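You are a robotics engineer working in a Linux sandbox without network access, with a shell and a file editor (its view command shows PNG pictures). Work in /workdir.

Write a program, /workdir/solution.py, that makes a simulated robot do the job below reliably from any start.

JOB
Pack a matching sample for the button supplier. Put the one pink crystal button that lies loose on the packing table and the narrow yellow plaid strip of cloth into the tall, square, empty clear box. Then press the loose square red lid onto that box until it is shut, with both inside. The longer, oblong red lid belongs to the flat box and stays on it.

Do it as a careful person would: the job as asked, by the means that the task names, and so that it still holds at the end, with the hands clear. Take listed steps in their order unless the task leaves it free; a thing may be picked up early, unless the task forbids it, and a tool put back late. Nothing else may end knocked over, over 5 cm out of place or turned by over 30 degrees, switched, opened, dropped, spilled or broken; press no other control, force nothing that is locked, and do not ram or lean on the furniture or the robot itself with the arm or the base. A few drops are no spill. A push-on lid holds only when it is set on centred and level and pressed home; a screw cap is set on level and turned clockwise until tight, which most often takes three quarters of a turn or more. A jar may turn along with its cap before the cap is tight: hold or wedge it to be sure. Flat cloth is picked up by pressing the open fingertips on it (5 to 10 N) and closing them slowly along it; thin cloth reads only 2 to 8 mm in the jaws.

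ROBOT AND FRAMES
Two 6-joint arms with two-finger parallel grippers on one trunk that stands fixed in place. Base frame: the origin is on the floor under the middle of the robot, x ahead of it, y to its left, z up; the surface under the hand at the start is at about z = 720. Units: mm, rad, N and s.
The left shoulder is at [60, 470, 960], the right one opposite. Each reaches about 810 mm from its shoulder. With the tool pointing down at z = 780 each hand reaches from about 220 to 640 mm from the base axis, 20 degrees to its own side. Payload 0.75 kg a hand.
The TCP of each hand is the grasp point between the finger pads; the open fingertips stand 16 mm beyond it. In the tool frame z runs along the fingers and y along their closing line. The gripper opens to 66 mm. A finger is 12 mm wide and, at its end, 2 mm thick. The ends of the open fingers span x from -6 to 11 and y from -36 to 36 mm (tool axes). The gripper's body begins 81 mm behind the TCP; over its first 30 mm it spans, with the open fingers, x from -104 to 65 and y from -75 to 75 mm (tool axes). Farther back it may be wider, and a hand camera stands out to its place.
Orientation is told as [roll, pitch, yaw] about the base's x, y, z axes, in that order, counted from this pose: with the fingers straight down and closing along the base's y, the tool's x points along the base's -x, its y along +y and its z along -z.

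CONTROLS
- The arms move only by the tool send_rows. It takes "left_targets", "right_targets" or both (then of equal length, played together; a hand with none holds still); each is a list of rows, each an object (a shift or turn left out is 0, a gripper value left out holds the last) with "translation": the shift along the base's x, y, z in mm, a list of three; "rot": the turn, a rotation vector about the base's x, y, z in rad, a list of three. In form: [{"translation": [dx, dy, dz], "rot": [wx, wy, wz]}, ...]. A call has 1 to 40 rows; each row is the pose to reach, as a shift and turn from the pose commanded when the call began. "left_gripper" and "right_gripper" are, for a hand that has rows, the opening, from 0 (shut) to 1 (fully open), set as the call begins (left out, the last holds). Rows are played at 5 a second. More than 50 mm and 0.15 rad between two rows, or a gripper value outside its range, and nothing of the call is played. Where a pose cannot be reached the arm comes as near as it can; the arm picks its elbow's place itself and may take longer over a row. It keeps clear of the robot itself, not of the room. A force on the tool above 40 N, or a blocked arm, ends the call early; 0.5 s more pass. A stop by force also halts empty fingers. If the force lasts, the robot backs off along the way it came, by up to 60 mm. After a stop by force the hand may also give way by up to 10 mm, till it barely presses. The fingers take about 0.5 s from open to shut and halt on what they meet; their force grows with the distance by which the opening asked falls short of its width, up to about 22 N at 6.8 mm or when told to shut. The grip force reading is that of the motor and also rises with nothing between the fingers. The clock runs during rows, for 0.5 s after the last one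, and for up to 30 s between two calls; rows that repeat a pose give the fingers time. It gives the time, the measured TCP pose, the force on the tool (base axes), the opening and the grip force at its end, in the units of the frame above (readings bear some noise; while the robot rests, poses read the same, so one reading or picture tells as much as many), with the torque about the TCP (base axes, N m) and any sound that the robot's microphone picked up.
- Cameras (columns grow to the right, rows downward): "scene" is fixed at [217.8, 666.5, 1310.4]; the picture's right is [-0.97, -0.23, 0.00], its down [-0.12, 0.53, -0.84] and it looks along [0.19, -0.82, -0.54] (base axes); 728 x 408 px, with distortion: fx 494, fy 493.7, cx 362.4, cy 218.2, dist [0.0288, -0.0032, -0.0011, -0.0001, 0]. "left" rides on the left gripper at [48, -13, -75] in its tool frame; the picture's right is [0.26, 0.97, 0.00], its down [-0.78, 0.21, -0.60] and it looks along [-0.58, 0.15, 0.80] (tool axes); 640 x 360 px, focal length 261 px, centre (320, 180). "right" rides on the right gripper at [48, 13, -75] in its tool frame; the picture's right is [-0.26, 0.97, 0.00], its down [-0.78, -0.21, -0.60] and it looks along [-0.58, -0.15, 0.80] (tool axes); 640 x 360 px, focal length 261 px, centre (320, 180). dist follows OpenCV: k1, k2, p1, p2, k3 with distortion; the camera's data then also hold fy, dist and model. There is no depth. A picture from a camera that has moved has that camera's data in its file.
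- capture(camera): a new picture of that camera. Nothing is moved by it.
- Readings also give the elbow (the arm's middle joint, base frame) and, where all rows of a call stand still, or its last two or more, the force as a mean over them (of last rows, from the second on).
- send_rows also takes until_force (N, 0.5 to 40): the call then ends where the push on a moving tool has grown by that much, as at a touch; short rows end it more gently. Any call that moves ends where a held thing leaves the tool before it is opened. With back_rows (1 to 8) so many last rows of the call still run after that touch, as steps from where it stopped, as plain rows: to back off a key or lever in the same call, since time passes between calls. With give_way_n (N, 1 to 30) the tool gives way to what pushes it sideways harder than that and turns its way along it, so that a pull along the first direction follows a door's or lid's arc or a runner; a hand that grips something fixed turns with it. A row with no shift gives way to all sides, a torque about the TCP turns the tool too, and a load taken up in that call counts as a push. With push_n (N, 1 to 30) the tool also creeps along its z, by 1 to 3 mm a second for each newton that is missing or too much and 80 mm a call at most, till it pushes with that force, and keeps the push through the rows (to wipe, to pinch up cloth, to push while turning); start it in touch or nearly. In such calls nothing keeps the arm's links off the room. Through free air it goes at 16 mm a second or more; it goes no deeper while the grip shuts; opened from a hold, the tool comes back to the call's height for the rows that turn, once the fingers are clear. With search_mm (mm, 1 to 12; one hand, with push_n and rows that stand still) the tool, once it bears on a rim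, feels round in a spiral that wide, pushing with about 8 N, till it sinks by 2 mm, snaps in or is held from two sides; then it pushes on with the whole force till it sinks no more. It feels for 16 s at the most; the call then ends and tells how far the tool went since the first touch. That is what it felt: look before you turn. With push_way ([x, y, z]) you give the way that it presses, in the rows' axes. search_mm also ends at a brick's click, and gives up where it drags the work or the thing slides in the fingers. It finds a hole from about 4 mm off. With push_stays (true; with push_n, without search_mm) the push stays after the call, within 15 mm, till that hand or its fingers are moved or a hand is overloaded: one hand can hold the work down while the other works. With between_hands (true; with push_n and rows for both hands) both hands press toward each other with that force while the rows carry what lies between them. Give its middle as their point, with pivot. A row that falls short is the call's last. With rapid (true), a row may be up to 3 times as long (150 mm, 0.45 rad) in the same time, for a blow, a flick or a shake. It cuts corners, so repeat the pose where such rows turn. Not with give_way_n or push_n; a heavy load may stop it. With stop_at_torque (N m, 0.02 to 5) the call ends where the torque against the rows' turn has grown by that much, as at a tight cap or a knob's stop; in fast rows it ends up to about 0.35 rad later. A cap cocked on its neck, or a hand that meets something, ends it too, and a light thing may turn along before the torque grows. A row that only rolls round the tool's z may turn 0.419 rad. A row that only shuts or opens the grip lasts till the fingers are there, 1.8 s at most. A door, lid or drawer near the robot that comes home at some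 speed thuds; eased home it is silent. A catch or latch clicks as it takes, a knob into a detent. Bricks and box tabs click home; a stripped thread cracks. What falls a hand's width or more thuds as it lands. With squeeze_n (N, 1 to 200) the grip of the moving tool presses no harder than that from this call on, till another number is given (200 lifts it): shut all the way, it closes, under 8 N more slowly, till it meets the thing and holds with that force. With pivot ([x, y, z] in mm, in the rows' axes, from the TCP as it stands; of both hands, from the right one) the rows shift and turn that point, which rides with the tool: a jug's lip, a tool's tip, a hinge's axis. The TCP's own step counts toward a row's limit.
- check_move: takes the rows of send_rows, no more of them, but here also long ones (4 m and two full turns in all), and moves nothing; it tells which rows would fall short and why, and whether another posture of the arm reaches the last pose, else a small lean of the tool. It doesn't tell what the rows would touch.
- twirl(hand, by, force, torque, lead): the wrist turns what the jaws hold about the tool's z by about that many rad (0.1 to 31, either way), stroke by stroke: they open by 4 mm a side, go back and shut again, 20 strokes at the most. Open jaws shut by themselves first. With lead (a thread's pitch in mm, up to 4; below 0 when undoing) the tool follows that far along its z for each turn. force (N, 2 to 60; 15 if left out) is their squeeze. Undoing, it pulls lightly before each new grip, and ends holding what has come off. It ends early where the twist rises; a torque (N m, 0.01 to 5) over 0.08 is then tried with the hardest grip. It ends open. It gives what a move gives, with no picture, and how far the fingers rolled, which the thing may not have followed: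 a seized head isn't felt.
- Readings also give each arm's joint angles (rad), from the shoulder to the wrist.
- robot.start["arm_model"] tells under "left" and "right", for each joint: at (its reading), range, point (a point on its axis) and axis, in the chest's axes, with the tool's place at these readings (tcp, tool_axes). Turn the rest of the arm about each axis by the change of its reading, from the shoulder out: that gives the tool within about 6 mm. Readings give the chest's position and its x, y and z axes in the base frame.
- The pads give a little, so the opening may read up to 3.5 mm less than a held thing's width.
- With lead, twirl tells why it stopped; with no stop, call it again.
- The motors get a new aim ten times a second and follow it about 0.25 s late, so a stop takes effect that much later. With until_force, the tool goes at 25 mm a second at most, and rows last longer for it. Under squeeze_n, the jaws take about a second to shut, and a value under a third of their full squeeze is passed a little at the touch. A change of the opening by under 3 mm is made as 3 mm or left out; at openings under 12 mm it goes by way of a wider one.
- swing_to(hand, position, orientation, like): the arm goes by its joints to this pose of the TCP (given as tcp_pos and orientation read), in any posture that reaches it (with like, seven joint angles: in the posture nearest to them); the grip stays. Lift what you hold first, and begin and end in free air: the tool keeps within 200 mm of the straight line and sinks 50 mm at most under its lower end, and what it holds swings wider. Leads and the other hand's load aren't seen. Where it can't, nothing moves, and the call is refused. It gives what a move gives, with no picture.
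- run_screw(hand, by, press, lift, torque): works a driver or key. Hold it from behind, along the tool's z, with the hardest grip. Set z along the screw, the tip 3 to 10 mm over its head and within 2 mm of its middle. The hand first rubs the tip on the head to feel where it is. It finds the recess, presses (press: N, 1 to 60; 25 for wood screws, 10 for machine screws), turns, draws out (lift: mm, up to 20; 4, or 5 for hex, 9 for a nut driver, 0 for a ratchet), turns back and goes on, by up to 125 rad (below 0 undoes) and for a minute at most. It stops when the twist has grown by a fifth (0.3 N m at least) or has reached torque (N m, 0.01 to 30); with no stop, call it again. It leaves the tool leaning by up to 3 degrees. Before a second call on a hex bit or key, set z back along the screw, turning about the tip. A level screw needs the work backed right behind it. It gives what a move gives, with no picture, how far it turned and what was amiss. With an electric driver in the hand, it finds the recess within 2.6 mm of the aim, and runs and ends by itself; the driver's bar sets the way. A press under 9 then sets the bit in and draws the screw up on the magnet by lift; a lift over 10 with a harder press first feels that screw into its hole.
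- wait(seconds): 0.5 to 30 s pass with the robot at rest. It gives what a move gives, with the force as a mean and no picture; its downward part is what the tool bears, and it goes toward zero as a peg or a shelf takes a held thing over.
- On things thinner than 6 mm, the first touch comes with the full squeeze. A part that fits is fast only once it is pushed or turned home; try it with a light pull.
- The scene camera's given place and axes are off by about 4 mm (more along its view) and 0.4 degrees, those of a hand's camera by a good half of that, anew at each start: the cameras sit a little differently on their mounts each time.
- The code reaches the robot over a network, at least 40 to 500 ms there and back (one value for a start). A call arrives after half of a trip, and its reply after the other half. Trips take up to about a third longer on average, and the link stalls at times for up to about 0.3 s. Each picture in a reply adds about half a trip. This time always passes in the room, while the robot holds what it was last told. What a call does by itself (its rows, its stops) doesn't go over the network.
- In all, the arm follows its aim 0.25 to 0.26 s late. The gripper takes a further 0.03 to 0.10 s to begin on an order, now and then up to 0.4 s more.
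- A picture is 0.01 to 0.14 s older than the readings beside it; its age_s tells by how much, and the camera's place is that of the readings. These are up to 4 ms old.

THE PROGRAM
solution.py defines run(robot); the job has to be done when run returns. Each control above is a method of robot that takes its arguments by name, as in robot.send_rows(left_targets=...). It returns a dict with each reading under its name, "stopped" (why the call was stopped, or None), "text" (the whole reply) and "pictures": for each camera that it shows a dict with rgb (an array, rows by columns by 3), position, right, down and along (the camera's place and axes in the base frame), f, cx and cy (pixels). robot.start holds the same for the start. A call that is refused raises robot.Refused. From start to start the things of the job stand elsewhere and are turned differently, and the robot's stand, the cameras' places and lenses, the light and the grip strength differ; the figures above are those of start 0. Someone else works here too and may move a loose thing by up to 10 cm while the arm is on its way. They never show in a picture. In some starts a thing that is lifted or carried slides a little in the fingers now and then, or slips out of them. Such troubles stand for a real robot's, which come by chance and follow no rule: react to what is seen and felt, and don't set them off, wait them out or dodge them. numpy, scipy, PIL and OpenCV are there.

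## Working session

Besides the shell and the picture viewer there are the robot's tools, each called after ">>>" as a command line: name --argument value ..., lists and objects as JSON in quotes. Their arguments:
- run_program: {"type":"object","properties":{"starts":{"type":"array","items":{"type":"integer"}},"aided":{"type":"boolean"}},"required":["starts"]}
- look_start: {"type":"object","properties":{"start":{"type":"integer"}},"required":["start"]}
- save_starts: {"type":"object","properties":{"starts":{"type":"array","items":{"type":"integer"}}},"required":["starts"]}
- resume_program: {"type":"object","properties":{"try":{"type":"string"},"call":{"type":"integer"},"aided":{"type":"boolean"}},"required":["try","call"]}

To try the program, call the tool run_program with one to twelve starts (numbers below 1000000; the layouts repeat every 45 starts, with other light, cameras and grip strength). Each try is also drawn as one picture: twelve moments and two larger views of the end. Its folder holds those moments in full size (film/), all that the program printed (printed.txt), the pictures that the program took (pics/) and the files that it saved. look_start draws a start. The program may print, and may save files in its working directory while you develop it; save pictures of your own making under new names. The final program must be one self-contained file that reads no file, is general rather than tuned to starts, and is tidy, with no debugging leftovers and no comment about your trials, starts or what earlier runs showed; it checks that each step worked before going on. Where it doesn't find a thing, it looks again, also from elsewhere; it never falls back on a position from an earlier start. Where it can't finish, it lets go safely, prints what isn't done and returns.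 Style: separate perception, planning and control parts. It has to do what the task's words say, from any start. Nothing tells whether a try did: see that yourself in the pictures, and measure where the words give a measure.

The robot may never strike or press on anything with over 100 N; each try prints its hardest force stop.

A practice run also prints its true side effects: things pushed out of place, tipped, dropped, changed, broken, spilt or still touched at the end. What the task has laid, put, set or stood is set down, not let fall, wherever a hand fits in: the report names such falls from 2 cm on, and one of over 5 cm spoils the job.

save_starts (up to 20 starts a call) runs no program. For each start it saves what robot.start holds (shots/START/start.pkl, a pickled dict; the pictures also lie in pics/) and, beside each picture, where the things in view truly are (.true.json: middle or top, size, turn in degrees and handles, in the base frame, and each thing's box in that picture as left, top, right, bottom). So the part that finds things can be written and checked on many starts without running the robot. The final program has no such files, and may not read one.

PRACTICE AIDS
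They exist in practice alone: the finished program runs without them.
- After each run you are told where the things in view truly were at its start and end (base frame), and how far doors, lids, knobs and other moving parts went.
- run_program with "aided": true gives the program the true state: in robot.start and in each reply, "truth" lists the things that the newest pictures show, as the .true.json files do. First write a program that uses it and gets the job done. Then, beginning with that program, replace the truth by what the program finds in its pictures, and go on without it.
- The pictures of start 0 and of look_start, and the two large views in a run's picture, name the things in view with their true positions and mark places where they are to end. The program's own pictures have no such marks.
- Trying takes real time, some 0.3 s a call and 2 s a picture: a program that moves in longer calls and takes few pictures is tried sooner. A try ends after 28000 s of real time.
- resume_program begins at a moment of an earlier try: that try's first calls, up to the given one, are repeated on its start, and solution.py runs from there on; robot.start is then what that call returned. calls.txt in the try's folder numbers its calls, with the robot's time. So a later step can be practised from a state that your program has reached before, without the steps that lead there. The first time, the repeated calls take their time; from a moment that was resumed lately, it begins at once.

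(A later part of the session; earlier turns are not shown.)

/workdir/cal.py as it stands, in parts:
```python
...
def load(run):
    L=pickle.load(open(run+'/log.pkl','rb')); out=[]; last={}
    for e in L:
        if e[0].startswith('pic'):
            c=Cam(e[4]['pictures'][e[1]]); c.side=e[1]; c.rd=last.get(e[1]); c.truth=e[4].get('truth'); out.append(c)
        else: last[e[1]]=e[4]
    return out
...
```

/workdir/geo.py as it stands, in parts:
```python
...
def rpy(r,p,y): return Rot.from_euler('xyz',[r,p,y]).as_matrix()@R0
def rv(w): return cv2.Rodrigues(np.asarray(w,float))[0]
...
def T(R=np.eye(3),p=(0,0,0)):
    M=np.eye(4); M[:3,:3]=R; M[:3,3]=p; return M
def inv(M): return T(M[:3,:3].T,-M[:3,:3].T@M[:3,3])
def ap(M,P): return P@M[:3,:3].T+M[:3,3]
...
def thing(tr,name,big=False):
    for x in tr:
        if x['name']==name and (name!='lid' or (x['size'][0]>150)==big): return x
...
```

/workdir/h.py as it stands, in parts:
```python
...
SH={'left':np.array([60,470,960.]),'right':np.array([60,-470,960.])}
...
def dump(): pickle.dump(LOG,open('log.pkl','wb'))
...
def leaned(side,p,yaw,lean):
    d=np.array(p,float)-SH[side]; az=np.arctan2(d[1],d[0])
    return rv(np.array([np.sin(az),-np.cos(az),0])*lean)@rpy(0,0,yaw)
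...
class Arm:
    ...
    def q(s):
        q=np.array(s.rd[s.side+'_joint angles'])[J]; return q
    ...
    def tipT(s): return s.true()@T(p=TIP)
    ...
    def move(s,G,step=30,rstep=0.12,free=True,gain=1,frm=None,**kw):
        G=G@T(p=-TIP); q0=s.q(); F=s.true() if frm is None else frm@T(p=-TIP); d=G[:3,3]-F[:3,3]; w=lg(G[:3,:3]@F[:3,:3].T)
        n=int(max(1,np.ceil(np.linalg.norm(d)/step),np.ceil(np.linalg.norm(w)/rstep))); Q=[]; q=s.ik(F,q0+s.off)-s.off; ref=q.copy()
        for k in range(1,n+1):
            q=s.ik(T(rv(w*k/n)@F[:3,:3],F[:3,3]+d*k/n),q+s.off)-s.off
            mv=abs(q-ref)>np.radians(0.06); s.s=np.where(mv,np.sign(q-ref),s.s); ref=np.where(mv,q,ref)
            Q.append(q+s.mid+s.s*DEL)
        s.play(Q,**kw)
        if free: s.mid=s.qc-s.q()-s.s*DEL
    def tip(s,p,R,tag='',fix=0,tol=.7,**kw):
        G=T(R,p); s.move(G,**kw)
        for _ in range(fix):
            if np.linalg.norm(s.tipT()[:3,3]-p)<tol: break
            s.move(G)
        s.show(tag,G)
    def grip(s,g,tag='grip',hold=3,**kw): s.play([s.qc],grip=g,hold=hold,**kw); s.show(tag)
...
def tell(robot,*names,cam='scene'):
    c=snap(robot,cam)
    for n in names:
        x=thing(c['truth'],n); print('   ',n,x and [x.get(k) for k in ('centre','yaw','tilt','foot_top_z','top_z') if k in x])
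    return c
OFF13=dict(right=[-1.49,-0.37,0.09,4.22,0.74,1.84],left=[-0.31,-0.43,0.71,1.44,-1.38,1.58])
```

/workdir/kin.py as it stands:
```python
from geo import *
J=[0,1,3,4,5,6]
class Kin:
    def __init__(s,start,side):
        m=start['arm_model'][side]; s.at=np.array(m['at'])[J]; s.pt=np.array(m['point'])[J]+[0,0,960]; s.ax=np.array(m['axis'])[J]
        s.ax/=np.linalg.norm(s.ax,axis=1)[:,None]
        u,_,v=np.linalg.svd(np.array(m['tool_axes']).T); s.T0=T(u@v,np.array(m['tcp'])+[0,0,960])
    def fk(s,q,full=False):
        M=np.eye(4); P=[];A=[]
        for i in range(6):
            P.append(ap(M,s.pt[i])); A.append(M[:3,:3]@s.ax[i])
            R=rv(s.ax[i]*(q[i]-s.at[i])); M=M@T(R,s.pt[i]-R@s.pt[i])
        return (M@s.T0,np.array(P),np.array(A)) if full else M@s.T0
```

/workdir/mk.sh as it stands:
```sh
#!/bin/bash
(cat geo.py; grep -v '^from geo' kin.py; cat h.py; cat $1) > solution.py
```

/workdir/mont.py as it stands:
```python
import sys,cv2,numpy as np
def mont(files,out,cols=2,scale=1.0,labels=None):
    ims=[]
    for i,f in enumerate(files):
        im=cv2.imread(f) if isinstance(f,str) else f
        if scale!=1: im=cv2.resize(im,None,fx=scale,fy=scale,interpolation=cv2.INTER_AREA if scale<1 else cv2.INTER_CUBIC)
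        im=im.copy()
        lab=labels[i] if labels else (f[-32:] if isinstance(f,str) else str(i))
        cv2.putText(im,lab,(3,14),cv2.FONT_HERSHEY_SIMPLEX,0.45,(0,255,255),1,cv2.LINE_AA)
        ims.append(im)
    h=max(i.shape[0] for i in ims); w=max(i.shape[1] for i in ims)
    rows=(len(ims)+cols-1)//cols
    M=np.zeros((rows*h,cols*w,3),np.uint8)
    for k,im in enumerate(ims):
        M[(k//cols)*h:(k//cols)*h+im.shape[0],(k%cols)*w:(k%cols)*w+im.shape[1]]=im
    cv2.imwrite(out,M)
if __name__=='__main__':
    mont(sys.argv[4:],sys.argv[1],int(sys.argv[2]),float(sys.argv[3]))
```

>>> resume_program --try "011_start13" --call 41 --aided true

```text
start 13: the program ran to its end; ended at 118 s after 49 calls; force stops 0; side effects: lidded tub was pushed out of place; picture: runs/012_start13/film.png
truly, at the start (base frame, mm): crystal button middle [287.0, 88.0, 723.0], turned -108.0 degrees; tall lidded box middle [440.0, 90.0, 766.0], turned 15.0 degrees; plaid strip middle [426.0, 247.0, 721.0], its own corners [[383.0, 273.0, 721.0], [416.0, 204.0, 724.0], [451.0, 218.0, 721.0], [445.0, 254.0, 721.0]], 100% lying open; lid middle [397.0, -130.0, 791.0], turned -90.0 degrees; lid middle [440.0, -120.0, 779.0], turned 0.0 degrees; flat button box middle [440.0, -120.0, 750.0], turned 0.0 degrees; square tub middle [590.0, -280.0, 754.0], turned -90.0 degrees
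truly, at the end (base frame, mm): crystal button middle [287.0, 88.0, 723.0], turned -108.0 degrees; tall lidded box middle [388.0, 22.0, 766.0], turned 36.0 degrees; plaid strip middle [426.0, 247.0, 721.0], its own corners [[383.0, 273.0, 721.0], [416.0, 204.0, 724.0], [451.0, 218.0, 721.0], [445.0, 254.0, 721.0]], 100% lying open; lilac crystal button middle [475.0, 434.0, 728.0], turned 84.0 degrees; lilac crystal button middle [474.0, 449.0, 728.0], turned 55.0 degrees; lilac crystal button middle [484.0, 424.0, 729.0], turned 42.0 degrees; lilac crystal button middle [489.0, 437.0, 729.0], turned -66.0 degrees; crystal button middle [473.0, 484.0, 727.0], turned -24.0 degrees; lilac crystal button middle [488.0, 450.0, 730.0], turned 84.0 degrees; lilac crystal button middle [498.0, 426.0, 732.0], turned -13.0 degrees; narrow zip bag of seven lilac buttons middle [504.0, 438.0, 735.0], its own corners [[457.0, 461.0, 730.0], [460.0, 409.0, 729.0], [553.0, 414.0, 738.0], [549.0, 467.0, 739.0]], 100% lying open; crystal button middle [474.0, 499.0, 727.0], turned -37.0 degrees; lilac crystal button middle [501.0, 445.0, 732.0], turned -43.0 degrees; crystal button middle [491.0, 484.0, 727.0], turned 5.0 degrees; lilac crystal button middle [501.0, 480.0, 733.0], turned -53.0 degrees; lilac crystal button middle [507.0, 432.0, 727.0], turned -59.0 degrees
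-0. ] F=[1.2, 1.7, 12.1] op=11.0 ff=25.1 
    lid [[382.0, 32.0, 821.0], -54.0, 0, [812.0, 830.0]]
z84 r t=70.7 tip=[421.7  -7.3 827.1] e=[ 3.9  3.9 16.7] r=[ 1.5 -1.3 -0. ] F=[-10.5, -14.1, 9.2] op=11.0 ff=24.5 
    lid [[384.0, 34.0, 821.0], -54.0, 0, [812.0, 830.0]]
z80 r t=73.3 tip=[422.3  -7.2 826.8] e=[ 4.5  4.  20.3] r=[ 1.7 -1.6  0.1] F=[13.3, 19.0, 19.4] op=11.0 ff=25.4 
    lid [[384.0, 34.0, 821.0], -54.0, 0, [812.0, 830.0]]
relax r t=74.7 tip=[423.6  -6.2 833.4]  F=[-13.3, -18.7, -3.4] op=11.0 ff=24.8 
grip r t=76.3 tip=[424.4  -5.8 829.8]  F=[14.1, 18.7, 1.7] op=30.0 ff=0.0 
    lid [[386.0, 35.0, 817.0], -54.0, 7, [801.0, 833.0]]
    tall lidded box [[382.0, 31.0, 766.0], 36.0, 0, [720.0, 813.0]]
up r t=78.2 tip=[419.1 -10.3 862. ] e=[1.3 0.9 5.6] r=[ 0.3 -0.3 -0.1] F=[-15.3, -22.2, -1.2] op=30.0 ff=0.0 
    lid [[386.0, 35.0, 817.0], -54.0, 7, [801.0, 833.0]]
    tall lidded box [[382.0, 31.0, 766.0], 36.0, 0, [720.0, 813.0]]
over l t=90.9 tip=[381.5  29.6 832.2] e=[ 1.5 -0.4  2.2] r=[-0.2 -0.3  0. ] F=[4.8, -7.8, -5.4] op=0.0 ff=18.8 
z815 l t=93.0 tip=[381.   30.  822.4] e=[1.  0.  7.4] r=[-0.8 -0.3  0.1] F=[-6.0, 7.7, 12.4] op=0.0 ff=18.8 
    lid [[388.0, 33.0, 817.0], -54.0, 7, [801.0, 832.0]]
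z808 l t=95.1 tip=[382.8  26.7 823.5] e=[ 2.8 -3.3 15.5] r=[-1.4 -1.  -0.1] F=[-9.3, 13.5, 15.7] op=0.0 ff=19.0 
    lid [[390.0, 30.0, 817.0], -54.0, 7, [801.0, 832.0]]
z802 l t=97.8 tip=[383.5  25.7 822.4] e=[ 3.5 -4.3 20.4] r=[-1.9 -1.3  0. ] F=[-1.2, 1.4, 21.3] op=0.0 ff=19.2 
    lid [[390.0, 29.0, 817.0], -54.0, 7, [801.0, 832.0]]
z796 l t=100.6 tip=[384.1  25.5 822. ] e=[ 4.1 -4.5 26. ] r=[-2.1 -1.6  0.2] F=[-13.5, 18.3, 23.3] op=0.0 ff=18.5 
    lid [[391.0, 28.0, 817.0], -54.0, 6, [801.0, 832.0]]
z790 l t=103.8 tip=[386.7  21.  822.6] e=[ 6.7 -9.  32.6] r=[-2.8 -2.  -0.2] F=[-12.7, 18.1, 24.7] op=0.0 ff=18.9 
    lid [[393.0, 24.0, 817.0], -54.0, 6, [801.0, 832.0]]
z784 l t=107.7 tip=[387.9  19.5 822.5] e=[  7.9 -10.5  38.5] r=[-3.4 -2.4 -0.1] F=[-3.7, 4.7, 34.3] op=0.0 ff=19.1 
    lid [[394.0, 23.0, 817.0], -54.0, 6, [801.0, 832.0]]
z778 l t=111.9 tip=[388.9  18.9 822.5] e=[  8.9 -11.1  44.5] r=[-3.8 -2.9 -0. ] F=[-11.6, 15.2, 33.8] op=0.0 ff=18.8 
    lid [[395.0, 22.0, 817.0], -54.0, 6, [801.0, 832.0]]
up l t=114.2 tip=[379.1  32.4 868.4] e=[-0.9  2.4 -1.6] r=[ 0.3  0.2 -0. ] F=[1.2, -0.2, -7.8] op=0.0 ff=19.1 
    lid [[393.0, 25.0, 817.0], -54.0, 7, [801.0, 833.0]]
    tall lidded box [[388.0, 22.0, 766.0], 36.0, 0, [720.0, 813.0]]
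```

```bash
cd /workdir; head -15 runs/012_start13/printed.txt | cut -c1-150; python3 mont.py v/a.png 2 1.0 runs/012_start13/film/{04,05}*.png; ls runs/012_start13/film; python3 -c "
import cv2; print(cv2.imread('/workdir/v/a.png').shape)"
```

```text
[  7.31 -55.47   6.45]
level r t=57.8 tip=[416.  -10.5 837.7] e=[-1.8  0.7 -3.8] r=[ 0.   0.3 -0.3] F=[22.1, 31.4, -2.9] op=11.0 ff=24.9 
    lid [[379.0, 30.0, 831.0], -55.0, 1, [821.0, 841.0]]
    tall lidded box [[380.0, 30.0, 766.0], 35.0, 0, [720.0, 813.0]]
z105 r t=61.5 tip=[417.4 -12.3 831.9] e=[-0.4 -1.1  0.5] r=[-0.   0.4  0.3] F=[-17.6, -23.5, -2.7] op=11.0 ff=24.7 
    lid [[379.0, 29.0, 826.0], -54.0, 1, [816.0, 836.0]]
z100 r t=63.0 tip=[417.9 -10.  829.6] e=[0.1 1.2 3.1] r=[ 0.1 -0.5  0.2] F=[0.1, -0.3, 4.9] op=11.0 ff=24.8 
    lid [[380.0, 31.0, 823.0], -54.0, 2, [812.0, 834.0]]
z96 r t=64.6 tip=[419.3  -9.3 827.4] e=[1.5 2.  4.9] r=[ 0.5 -0.7 -0.1] F=[16.7, 23.3, 10.9] op=11.0 ff=25.1 
    lid [[381.0, 32.0, 821.0], -54.0, 0, [812.0, 830.0]]
z92 r t=66.4 tip=[419.1  -8.9 827.5] e=[1.3 2.3 9.1] r=[ 0.8 -0.8 -0.1] F=[14.9, 24.1, 13.5] op=11.0 ff=25.0 
    lid [[382.0, 32.0, 821.0], -54.0, 0, [812.0, 830.0]]
z88 r t=68.5 tip=[420.3  -9.2 828. ] e=[ 2.5  2.  13.6] r=[ 1.1 -1.  -0. ] F=[1.2, 1.7, 12.1] op=11.0 ff=25.1 
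    lid [[382.0, 32.0, 821.0], -54.0, 0, [812.0, 830.0]]
z84 r t=70.7 tip=[421.7  -7.3 827.1] e=[ 3.9  3.9 16.7] r=[ 1.5 -1.3 -0. ] F=[-10.5, -14.1, 9.2] op=11.0 ff=24.5 
00_0s.png
01_17s.png
02_35s.png
03_46s.png
04_58s.png
05_65s.png
06_71s.png
07_78s.png
08_93s.png
09_98s.png
10_108s.png
11_118s.png
(400, 1280, 3)
```

```bash
cd /workdir; cat > e7.py <<'E'
def run(robot):
    st=pickle.load(open('/workdir/shots/13/start.pkl','rb'))
    L=Arm(robot,'left',OFF13['left'],st); R=Arm(robot,'right',OFF13['right'],st)
    B='tall lidded box'; go=lambda A,G,tag,**k:A.tip(G[:3,3],G[:3,:3],tag,**k)
    box=T(rv([0,0,np.radians(35)]),[380,30,720])
    try:
        G=R.tipT(); lidT=T(rv([0,0,np.radians(34.4)])@rv([np.radians(4.5),0,0]),[379,29,843]); H=inv(lidT)@G
        u=np.array([1,1,0])/2**.5; ax=np.cross([0,0,1],u)
        P=lambda d,z,t: box@T(rv(ax*np.radians(t)),u*d+[0,0,z])@H
        go(R,P(7,120,8),'tilt',fix=2); tell(robot,'lid',B)
        go(R,P(7,105,8),'hook',step=4,fix=1); tell(robot,'lid',B)
        go(R,P(-12,105,8),'draw',step=3); tell(robot,'lid',B)
        go(R,P(-14,99,2),'level',step=2,rstep=.02); tell(robot,'lid',B)
        for z in (95,92,89,86):
            go(R,P(-14,z,0),'z%d'%z,step=3,free=False); tell(robot,'lid',B)
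        R.grip(.45); tell(robot,'lid',B)
        go(R,P(-14,130,0),'up',step=8); c=tell(robot,'lid',B)
        R.tip([280,-400,1000],rpy(0,0,0)); x,y,_=thing(c['truth'],'lid')['centre']
        Q=leaned('left',[380,30,0],-.9,.25)
        L.tip([x,y,870],Q,grip=0,fix=1); L.tip([x,y,830],Q,'over',fix=2,step=10); 
        for z in (812,804,796,788,780,772):
            L.tip([x,y,z],Q,'z%d'%z,step=3,free=False); tell(robot,'lid')
        L.tip([x,y,870],Q,'up',step=10); tell(robot,'lid',B)
        L.tip([280,400,1000],rpy(0,0,0))
    finally: dump()
E
./mk.sh e7.py
```

```text
(no output)
```

>>> resume_program --try "011_start13" --call 41 --aided true

```text
start 13: the program crashed; ended at 66 s after 10 calls; force stops 0; side effects: lidded tub was pushed out of place; picture: runs/013_start13/film.png
truly, at the start (base frame, mm): crystal button middle [287.0, 88.0, 723.0], turned -108.0 degrees; tall lidded box middle [440.0, 90.0, 766.0], turned 15.0 degrees; plaid strip middle [426.0, 247.0, 721.0], its own corners [[383.0, 273.0, 721.0], [416.0, 204.0, 724.0], [451.0, 218.0, 721.0], [445.0, 254.0, 721.0]], 100% lying open; lid middle [397.0, -130.0, 791.0], turned -90.0 degrees; lid middle [440.0, -120.0, 779.0], turned 0.0 degrees; flat button box middle [440.0, -120.0, 750.0], turned 0.0 degrees; square tub middle [590.0, -280.0, 754.0], turned -90.0 degrees
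truly, at the end (base frame, mm): crystal button middle [287.0, 88.0, 723.0], turned -108.0 degrees; tall lidded box middle [378.0, 36.0, 766.0], turned 35.0 degrees; plaid strip middle [426.0, 247.0, 721.0], its own corners [[383.0, 273.0, 721.0], [416.0, 204.0, 724.0], [451.0, 218.0, 721.0], [445.0, 254.0, 721.0]], 100% lying open; lid middle [329.0, -38.0, 777.0], turned -31.0 degrees; lid middle [441.0, -120.0, 779.0], turned 1.0 degrees; square tub middle [590.0, -280.0, 754.0], turned -90.0 degrees; lilac crystal button middle [475.0, 434.0, 728.0], turned 84.0 degrees; lilac crystal button middle [474.0, 449.0, 728.0], turned 55.0 degrees; lilac crystal button middle [484.0, 424.0, 729.0], turned 42.0 degrees; crystal button middle [473.0, 484.0, 727.0], turned -24.0 degrees; lilac crystal button middle [489.0, 437.0, 729.0], turned -66.0 degrees; lilac crystal button middle [488.0, 450.0, 730.0], turned 84.0 degrees; lilac crystal button middle [498.0, 426.0, 732.0], turned -13.0 degrees; crystal button middle [474.0, 499.0, 727.0], turned -37.0 degrees; narrow zip bag of seven lilac buttons middle [504.0, 438.0, 735.0], its own corners [[457.0, 461.0, 730.0], [460.0, 409.0, 729.0], [553.0, 414.0, 738.0], [549.0, 467.0, 739.0]], 100% lying open; lilac crystal button middle [501.0, 445.0, 732.0], turned -43.0 degrees
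tilt r t=57.2 tip=[400.  -26.6 844.6] e=[-19.  -23.4  -7.1] r=[ 1.   0.1 -0. ] F=[2.0, 3.6, 3.7] op=10.9 ff=24.6 
    lid [[362.0, 14.0, 835.0], -55.0, 3, [822.0, 848.0]]
    tall lidded box [[380.0, 30.0, 766.0], 35.0, 0, [720.0, 813.0]]
hook r t=60.7 tip=[377.1 -56.2 825. ] e=[-41.8 -52.9 -11.6] r=[ 1.6 -0.1 -2.2] F=[13.8, 21.3, -4.0] op=0.0 ff=19.6 
    lid [[329.0, -38.0, 777.0], -31.0, 57, [720.0, 834.0]]
    tall lidded box [[378.0, 36.0, 766.0], 35.0, 0, [720.0, 813.0]]
draw r t=65.4 tip=[ 316.9 -135.3  828.4] e=[ -98.8 -113.3   -8.2] r=[ 2.6  2.2 -3.4] F=[-6.4, -6.7, -4.3] op=0.0 ff=19.9 
    lid [[329.0, -38.0, 777.0], -31.0, 57, [720.0, 834.0]]
    tall lidded box [[378.0, 36.0, 766.0], 35.0, 0, [720.0, 813.0]]
Traceback (most recent call last):
  File "solution.py", line 160, in run
    go(R,P(-14,99,2),'level',step=2,rstep=.02); tell(robot,'lid',B)
    ~~^^^^^^^^^^^^^^^^^^^^^^^^^^^^^^^^^^^^^^^^
  File "solution.py", line 151, in <lambda>
    B='tall lidded box'; go=lambda A,G,tag,**k:A.tip(G[:3,3],G[:3,:3],tag,**k)
                                               ~~~~~^^^^^^^^^^^^^^^^^^^^^^^^^^
  File "solution.py", line 132, in tip
    G=T(R,p); s.move(G,**kw)
              ~~~~~~^^^^^^^^
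  File "solution.py", line 129, in move
    s.play(Q,**kw)
    ~~~~~~^^^^^^^^
  File "solution.py", line 120, in play
    s.rd=s.r.send_rows(**a,**kw); s.qc=Q[-1]; LOG.append(('',s.side,s.qc,0,s.rd))
         ~~~~~~~~~~~~~^^^^^^^^^^
Refused: the rows must be a list of 1 to 40 entries
```

```bash
cd /workdir; head -16 runs/013_start13/printed.txt | cut -c1-150
```

```text
tilt r t=57.2 tip=[400.  -26.6 844.6] e=[-19.  -23.4  -7.1] r=[ 1.   0.1 -0. ] F=[2.0, 3.6, 3.7] op=10.9 ff=24.6 
    lid [[362.0, 14.0, 835.0], -55.0, 3, [822.0, 848.0]]
    tall lidded box [[380.0, 30.0, 766.0], 35.0, 0, [720.0, 813.0]]
hook r t=60.7 tip=[377.1 -56.2 825. ] e=[-41.8 -52.9 -11.6] r=[ 1.6 -0.1 -2.2] F=[13.8, 21.3, -4.0] op=0.0 ff=19.6 
    lid [[329.0, -38.0, 777.0], -31.0, 57, [720.0, 834.0]]
    tall lidded box [[378.0, 36.0, 766.0], 35.0, 0, [720.0, 813.0]]
draw r t=65.4 tip=[ 316.9 -135.3  828.4] e=[ -98.8 -113.3   -8.2] r=[ 2.6  2.2 -3.4] F=[-6.4, -6.7, -4.3] op=0.0 ff=19.9 
    lid [[329.0, -38.0, 777.0], -31.0, 57, [720.0, 834.0]]
    tall lidded box [[378.0, 36.0, 766.0], 35.0, 0, [720.0, 813.0]]
Traceback (most recent call last):
  File "solution.py", line 160, in run
    go(R,P(-14,99,2),'level',step=2,rstep=.02); tell(robot,'lid',B)
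```

```bash
cd /workdir
python3 - <<'E'
s=open('/workdir/h.py').read()
s=s.replace("        G=G@T(p=-TIP); q0=s.q();","        G=G@T(p=-TIP); assert np.linalg.norm(G[:3,3]-200*G[:3,2]-SH[s.side])<596,'reach'\n        q0=s.q();")
open('/workdir/h.py','w').write(s)
E
cat > e6.py <<'E'
def run(robot):
    L=Arm(robot,'left',OFF13['left'],robot.start); R=Arm(robot,'right',OFF13['right'],robot.start)
    lid=T(rv(np.radians([1.2,-6.5,0.1])),[397,-130,791])
    B='tall lidded box'; Z=lambda a:rv([0,0,np.radians(a)])
    try:
        R.tip([280,-400,1000],rpy(0,0,0))
        box=T(Z(15),[440,90,720]); g=lambda z:T(rpy(0,0,0)@rv([0,np.radians(-25),0]),[0,55,z])
        go=lambda A,G,tag,**k:A.tip(G[:3,3],G[:3,:3],tag,**k)
        go(L,box@g(130),'',grip=.5,fix=1); go(L,box@g(72),'in',step=10,fix=2)
        L.grip(0,hold=5); tell(robot,B,cam='left')
        go(L,box@g(80),'',step=5); tell(robot,B)
        box=T(Z(15),[350,30,720])
        go(L,box@g(80),'',step=15,fix=1); tell(robot,B)
        go(L,box@g(72),'',step=4,free=False)
        L.grip(.5,''); go(L,box@g(140),'',step=10); L.tip([280,400,1000],rpy(0,0,0),grip=1); tell(robot,B)
        Q=lid[:3,:3]@rpy(0,0,0); y=55
        at=lambda z: ap(lid,np.array([0,y,z]))
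        R.tip(at(60),Q,'',grip=0.5,fix=1)
        R.tip(at(14),Q,'over',fix=2,step=10)
        R.tip(at(2),Q,'down',step=3,free=False)
        R.grip(0,hold=6); tell(robot,'lid',cam='right')
        R.tip(at(15),Q,'',step=4)
        R.tip(at(70),Q,'',step=10); tell(robot,'lid',cam='right')
        H=T(rpy(0,0,0),[0,55.5,5])
        go(R,box@T(Z(45),[-10,-30,140])@H,'',step=20)
        H=T(Z(90))@H
        u=-np.array([1,1,0])/2**.5; ax=np.cross([0,0,1],u)
        P=lambda d,z,t: box@T(rv(ax*np.radians(t)),u*d+[0,0,z])@H
        go(R,P(7,125,8),'tilt',fix=2); tell(robot,'lid',B)
        go(R,P(7,105,8),'hook',step=4,fix=1); tell(robot,'lid',B)
        go(R,P(-12,105,8),'draw',step=3); tell(robot,'lid',B)
        go(R,P(-14,99,2),'level',step=2,rstep=.02,free=False); tell(robot,'lid',B)
        for z in (95,92,89):
            go(R,P(-14,z,0),'z%d'%z,step=3,free=False); tell(robot,'lid',B)
        R.grip(.45); tell(robot,'lid',B)
        go(R,P(-14,130,0),'',step=8); c=tell(robot,'lid',B)
        R.tip([280,-400,1000],rpy(0,0,0)); x,y,_=thing(c['truth'],'lid')['centre']
        Q=leaned('left',[380,30,0],-.9,.1)
        L.tip([x,y,870],Q,grip=0,fix=1); L.tip([x,y,830],Q,'',fix=2,step=10); 
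        for z in (808,800,792,784,776):
            L.tip([x,y,z],Q,'z%d'%z,step=3,free=False); tell(robot,'lid')
        L.tip([x,y,870],Q,'up',step=10); tell(robot,'lid',B)
        L.tip([280,400,1000],rpy(0,0,0))
    finally: dump()
E
./mk.sh e6.py
```

```text
(no output)
```

>>> run_program --starts '[13]' --aided true

```text
start 13: the program ran to its end; ended at 102 s after 70 calls; force stops 0; side effects: lidded tub was pushed out of place; picture: runs/014_start13/film.png
truly, at the start (base frame, mm): crystal button middle [287.0, 88.0, 723.0], turned -108.0 degrees; tall lidded box middle [440.0, 90.0, 766.0], turned 15.0 degrees; plaid strip middle [426.0, 247.0, 721.0], its own corners [[383.0, 273.0, 721.0], [416.0, 204.0, 724.0], [451.0, 218.0, 721.0], [445.0, 254.0, 721.0]], 100% lying open; lid middle [397.0, -130.0, 791.0], turned -90.0 degrees; lid middle [440.0, -120.0, 779.0], turned 0.0 degrees; flat button box middle [440.0, -120.0, 750.0], turned 0.0 degrees; square tub middle [590.0, -280.0, 754.0], turned -90.0 degrees
truly, at the end (base frame, mm): tall lidded box middle [328.0, 5.0, 766.0], turned 15.0 degrees; plaid strip middle [426.0, 247.0, 721.0], its own corners [[383.0, 273.0, 721.0], [416.0, 204.0, 724.0], [451.0, 218.0, 721.0], [445.0, 254.0, 721.0]], 100% lying open; lilac crystal button middle [475.0, 434.0, 728.0], turned 84.0 degrees; lilac crystal button middle [474.0, 449.0, 728.0], turned 55.0 degrees; lilac crystal button middle [484.0, 424.0, 729.0], turned 42.0 degrees; crystal button middle [473.0, 484.0, 727.0], turned -24.0 degrees; lilac crystal button middle [489.0, 437.0, 729.0], turned -66.0 degrees; lilac crystal button middle [488.0, 450.0, 730.0], turned 84.0 degrees; lilac crystal button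 middle [498.0, 426.0, 732.0], turned -13.0 degrees; crystal button middle [474.0, 499.0, 727.0], turned -37.0 degrees; narrow zip bag of seven lilac buttons middle [504.0, 438.0, 735.0], its own corners [[457.0, 461.0, 730.0], [460.0, 409.0, 729.0], [553.0, 414.0, 738.0], [549.0, 467.0, 739.0]], 100% lying open; lilac crystal button middle [501.0, 445.0, 732.0], turned -43.0 degrees; crystal button middle [491.0, 484.0, 727.0], turned 5.0 degrees; lilac crystal button middle [501.0, 480.0, 733.0], turned -53.0 degrees; narrow zip bag of eight lilac buttons middle [500.0, 492.0, 734.0], its own corners [[547.0, 468.0, 728.0], [544.0, 521.0, 729.0], [452.0, 516.0, 738.0], [455.0, 463.0, 737.0]], 100% lying open; lilac crystal button middle [507.0, 432.0, 727.0], turned -59.0 degrees
.3, -20.0, 2.4] op=11.0 ff=25.2 
    lid [[357.0, 38.0, 827.0], 14.0, 10, [804.0, 850.0]]
    tall lidded box [[318.0, 4.0, 766.0], 16.0, 0, [720.0, 813.0]]
level r t=58.0 tip=[304.8  28.7 825. ] e=[1.5 1.1 2.4] r=[ 0.4 -0.6 -0.2] F=[-11.0, -23.1, 4.6] op=11.0 ff=24.9 
    lid [[359.0, 42.0, 824.0], 14.0, 5, [809.0, 840.0]]
    tall lidded box [[318.0, 6.0, 767.0], 15.0, 1, [720.0, 814.0]]
z95 r t=59.4 tip=[305.2  30.2 825.5] e=[1.8 2.4 5.5] r=[ 0.9 -0.6 -0.4] F=[-10.9, -21.9, 6.3] op=11.0 ff=25.2 
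    lid [[359.0, 43.0, 823.0], 14.0, 3, [810.0, 836.0]]
    tall lidded box [[319.0, 6.0, 767.0], 15.0, 1, [720.0, 814.0]]
z92 r t=61.1 tip=[306.3  31.5 825.3] e=[2.9 3.8 8.3] r=[ 1.1 -0.8 -0.3] F=[-1.5, -5.2, 11.0] op=11.0 ff=25.2 
    lid [[360.0, 44.0, 823.0], 14.0, 3, [810.0, 837.0]]
    tall lidded box [[319.0, 8.0, 766.0], 14.0, 0, [720.0, 813.0]]
z89 r t=63.1 tip=[306.9  32.6 825. ] e=[ 3.5  4.8 11. ] r=[ 1.4 -0.9 -0.5] F=[2.0, 5.0, 15.6] op=11.0 ff=25.1 
    lid [[361.0, 45.0, 824.0], 14.0, 4, [809.0, 838.0]]
    tall lidded box [[320.0, 9.0, 766.0], 14.0, 0, [720.0, 813.0]]
grip r t=65.0 tip=[305.7  33.2 824.4]  F=[-2.3, -1.3, 13.5] op=29.5 ff=0.1 
    lid [[369.0, 48.0, 825.0], 14.0, 6, [807.0, 842.0]]
    tall lidded box [[327.0, 12.0, 766.0], 14.0, 0, [720.0, 813.0]]
    lid [[364.0, 47.0, 815.0], 16.0, 14, [786.0, 844.0]]
    tall lidded box [[327.0, 12.0, 766.0], 14.0, 0, [720.0, 813.0]]
z808 l t=82.2 tip=[366.7  47.2 819.2] e=[ 2.7  0.2 11.2] r=[-0.8 -0.8  0.1] F=[1.0, 0.6, 15.9] op=0.0 ff=19.5 
    lid [[366.0, 45.0, 815.0], 16.0, 14, [785.0, 844.0]]
z800 l t=84.6 tip=[368.7  43.3 818.4] e=[ 4.7 -3.7 18.4] r=[-1.6 -1.4  0.2] F=[-2.2, 5.5, 19.1] op=0.0 ff=19.4 
    lid [[368.0, 41.0, 814.0], 15.0, 14, [785.0, 844.0]]
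z792 l t=87.7 tip=[370.9  42.5 819.1] e=[ 6.9 -4.5 27.1] r=[-2.3 -2.  -0.2] F=[-6.8, 13.9, 23.3] op=0.0 ff=19.5 
    lid [[370.0, 40.0, 814.0], 15.0, 14, [785.0, 844.0]]
z784 l t=91.3 tip=[373.8  39.  818.2] e=[ 9.8 -8.  34.2] r=[-3.1 -2.8 -0.2] F=[-10.9, 19.9, 27.3] op=0.0 ff=19.8 
    lid [[373.0, 37.0, 814.0], 14.0, 15, [784.0, 843.0]]
z776 l t=95.4 tip=[375.7  37.9 818.3] e=[11.7 -9.1 42.3] r=[-3.8 -3.4  0. ] F=[-7.0, 14.8, 33.8] op=0.0 ff=19.4 
    lid [[375.0, 36.0, 814.0], 14.0, 15, [784.0, 843.0]]
up l t=97.8 tip=[362.6  46.  871.1] e=[-1.4 -1.   1.1] r=[-0.1 -0.1  0.3] F=[0.4, 0.0, -8.0] op=0.0 ff=20.3 
    lid [[372.0, 38.0, 814.0], 15.0, 14, [785.0, 843.0]]
    tall lidded box [[328.0, 5.0, 766.0], 15.0, 0, [720.0, 813.0]]
```

```bash
cd /workdir; head -26 runs/014_start13/printed.txt | cut -c1-150
```

```text
in l t=10.4 tip=[426.  142.5 791.9] e=[ 0.2 -0.7 -0.1] r=[-0.  0.  0.] F=[-2.4, 2.2, 3.2] op=33.0 ff=0.1 
grip l t=12.5 tip=[425.8 141.1 792.5]  F=[-5.4, 7.2, 3.5] op=6.0 ff=24.6 
    tall lidded box [[440.0, 91.0, 767.0], 15.0, 0, [720.0, 813.0]]
    tall lidded box [[438.0, 95.0, 771.0], 14.0, 6, [719.0, 823.0]]
    tall lidded box [[349.0, 35.0, 770.0], 15.0, 5, [719.0, 822.0]]
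    tall lidded box [[348.0, 33.0, 766.0], 14.0, 0, [720.0, 813.0]]
over r t=35.3 tip=[397.6 -70.4 807.8] e=[2.4 4.9 1.7] r=[ 0.9 -0.3  0.1] F=[3.6, 4.7, -6.4] op=33.0 ff=0.1 
down r t=37.1 tip=[395.1 -75.5 796.9] e=[-1.5 -0.5  2.8] r=[0.2 0.  0.2] F=[-0.9, 1.8, 9.3] op=32.8 ff=0.1 
grip r t=39.4 tip=[395.2 -75.3 796.9]  F=[0.4, 4.0, 8.4] op=11.0 ff=24.6 
    lid [[398.0, -133.0, 792.0], -90.0, 8, [775.0, 808.0]]
    lid [[392.0, -135.0, 857.0], -90.0, 8, [840.0, 874.0]]
tilt r t=50.2 tip=[293.7   9.1 844.9] e=[ 1.  -0.2  0.4] r=[ 0.1 -0.2 -0.2] F=[3.0, 4.7, -7.2] op=11.0 ff=25.2 
    lid [[348.0, 23.0, 848.0], 14.0, 11, [823.0, 873.0]]
    tall lidded box [[312.0, -3.0, 766.0], 15.0, 0, [720.0, 813.0]]
hook r t=53.5 tip=[291.4   8.6 825.2] e=[-1.3 -0.7  0.7] r=[-0.2  0.2 -0. ] F=[-7.5, -18.6, 1.8] op=11.0 ff=25.0 
    lid [[346.0, 22.0, 828.0], 14.0, 10, [804.0, 852.0]]
    tall lidded box [[313.0, -3.0, 766.0], 14.0, 0, [720.0, 813.0]]
draw r t=56.0 tip=[303.4  24.7 823.6] e=[ 1.1 -1.1 -0.9] r=[-0.4  0.2 -0.2] F=[-10.3, -20.0, 2.4] op=11.0 ff=25.2 
    lid [[357.0, 38.0, 827.0], 14.0, 10, [804.0, 850.0]]
    tall lidded box [[318.0, 4.0, 766.0], 16.0, 0, [720.0, 813.0]]
level r t=58.0 tip=[304.8  28.7 825. ] e=[1.5 1.1 2.4] r=[ 0.4 -0.6 -0.2] F=[-11.0, -23.1, 4.6] op=11.0 ff=24.9 
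    lid [[359.0, 42.0, 824.0], 14.0, 5, [809.0, 840.0]]
    tall lidded box [[318.0, 6.0, 767.0], 15.0, 1, [720.0, 814.0]]
z95 r t=59.4 tip=[305.2  30.2 825.5] e=[1.8 2.4 5.5] r=[ 0.9 -0.6 -0.4] F=[-10.9, -21.9, 6.3] op=11.0 ff=25.2 
    lid [[359.0, 43.0, 823.0], 14.0, 3, [810.0, 836.0]]
    tall lidded box [[319.0, 6.0, 767.0], 15.0, 1, [720.0, 814.0]]
```

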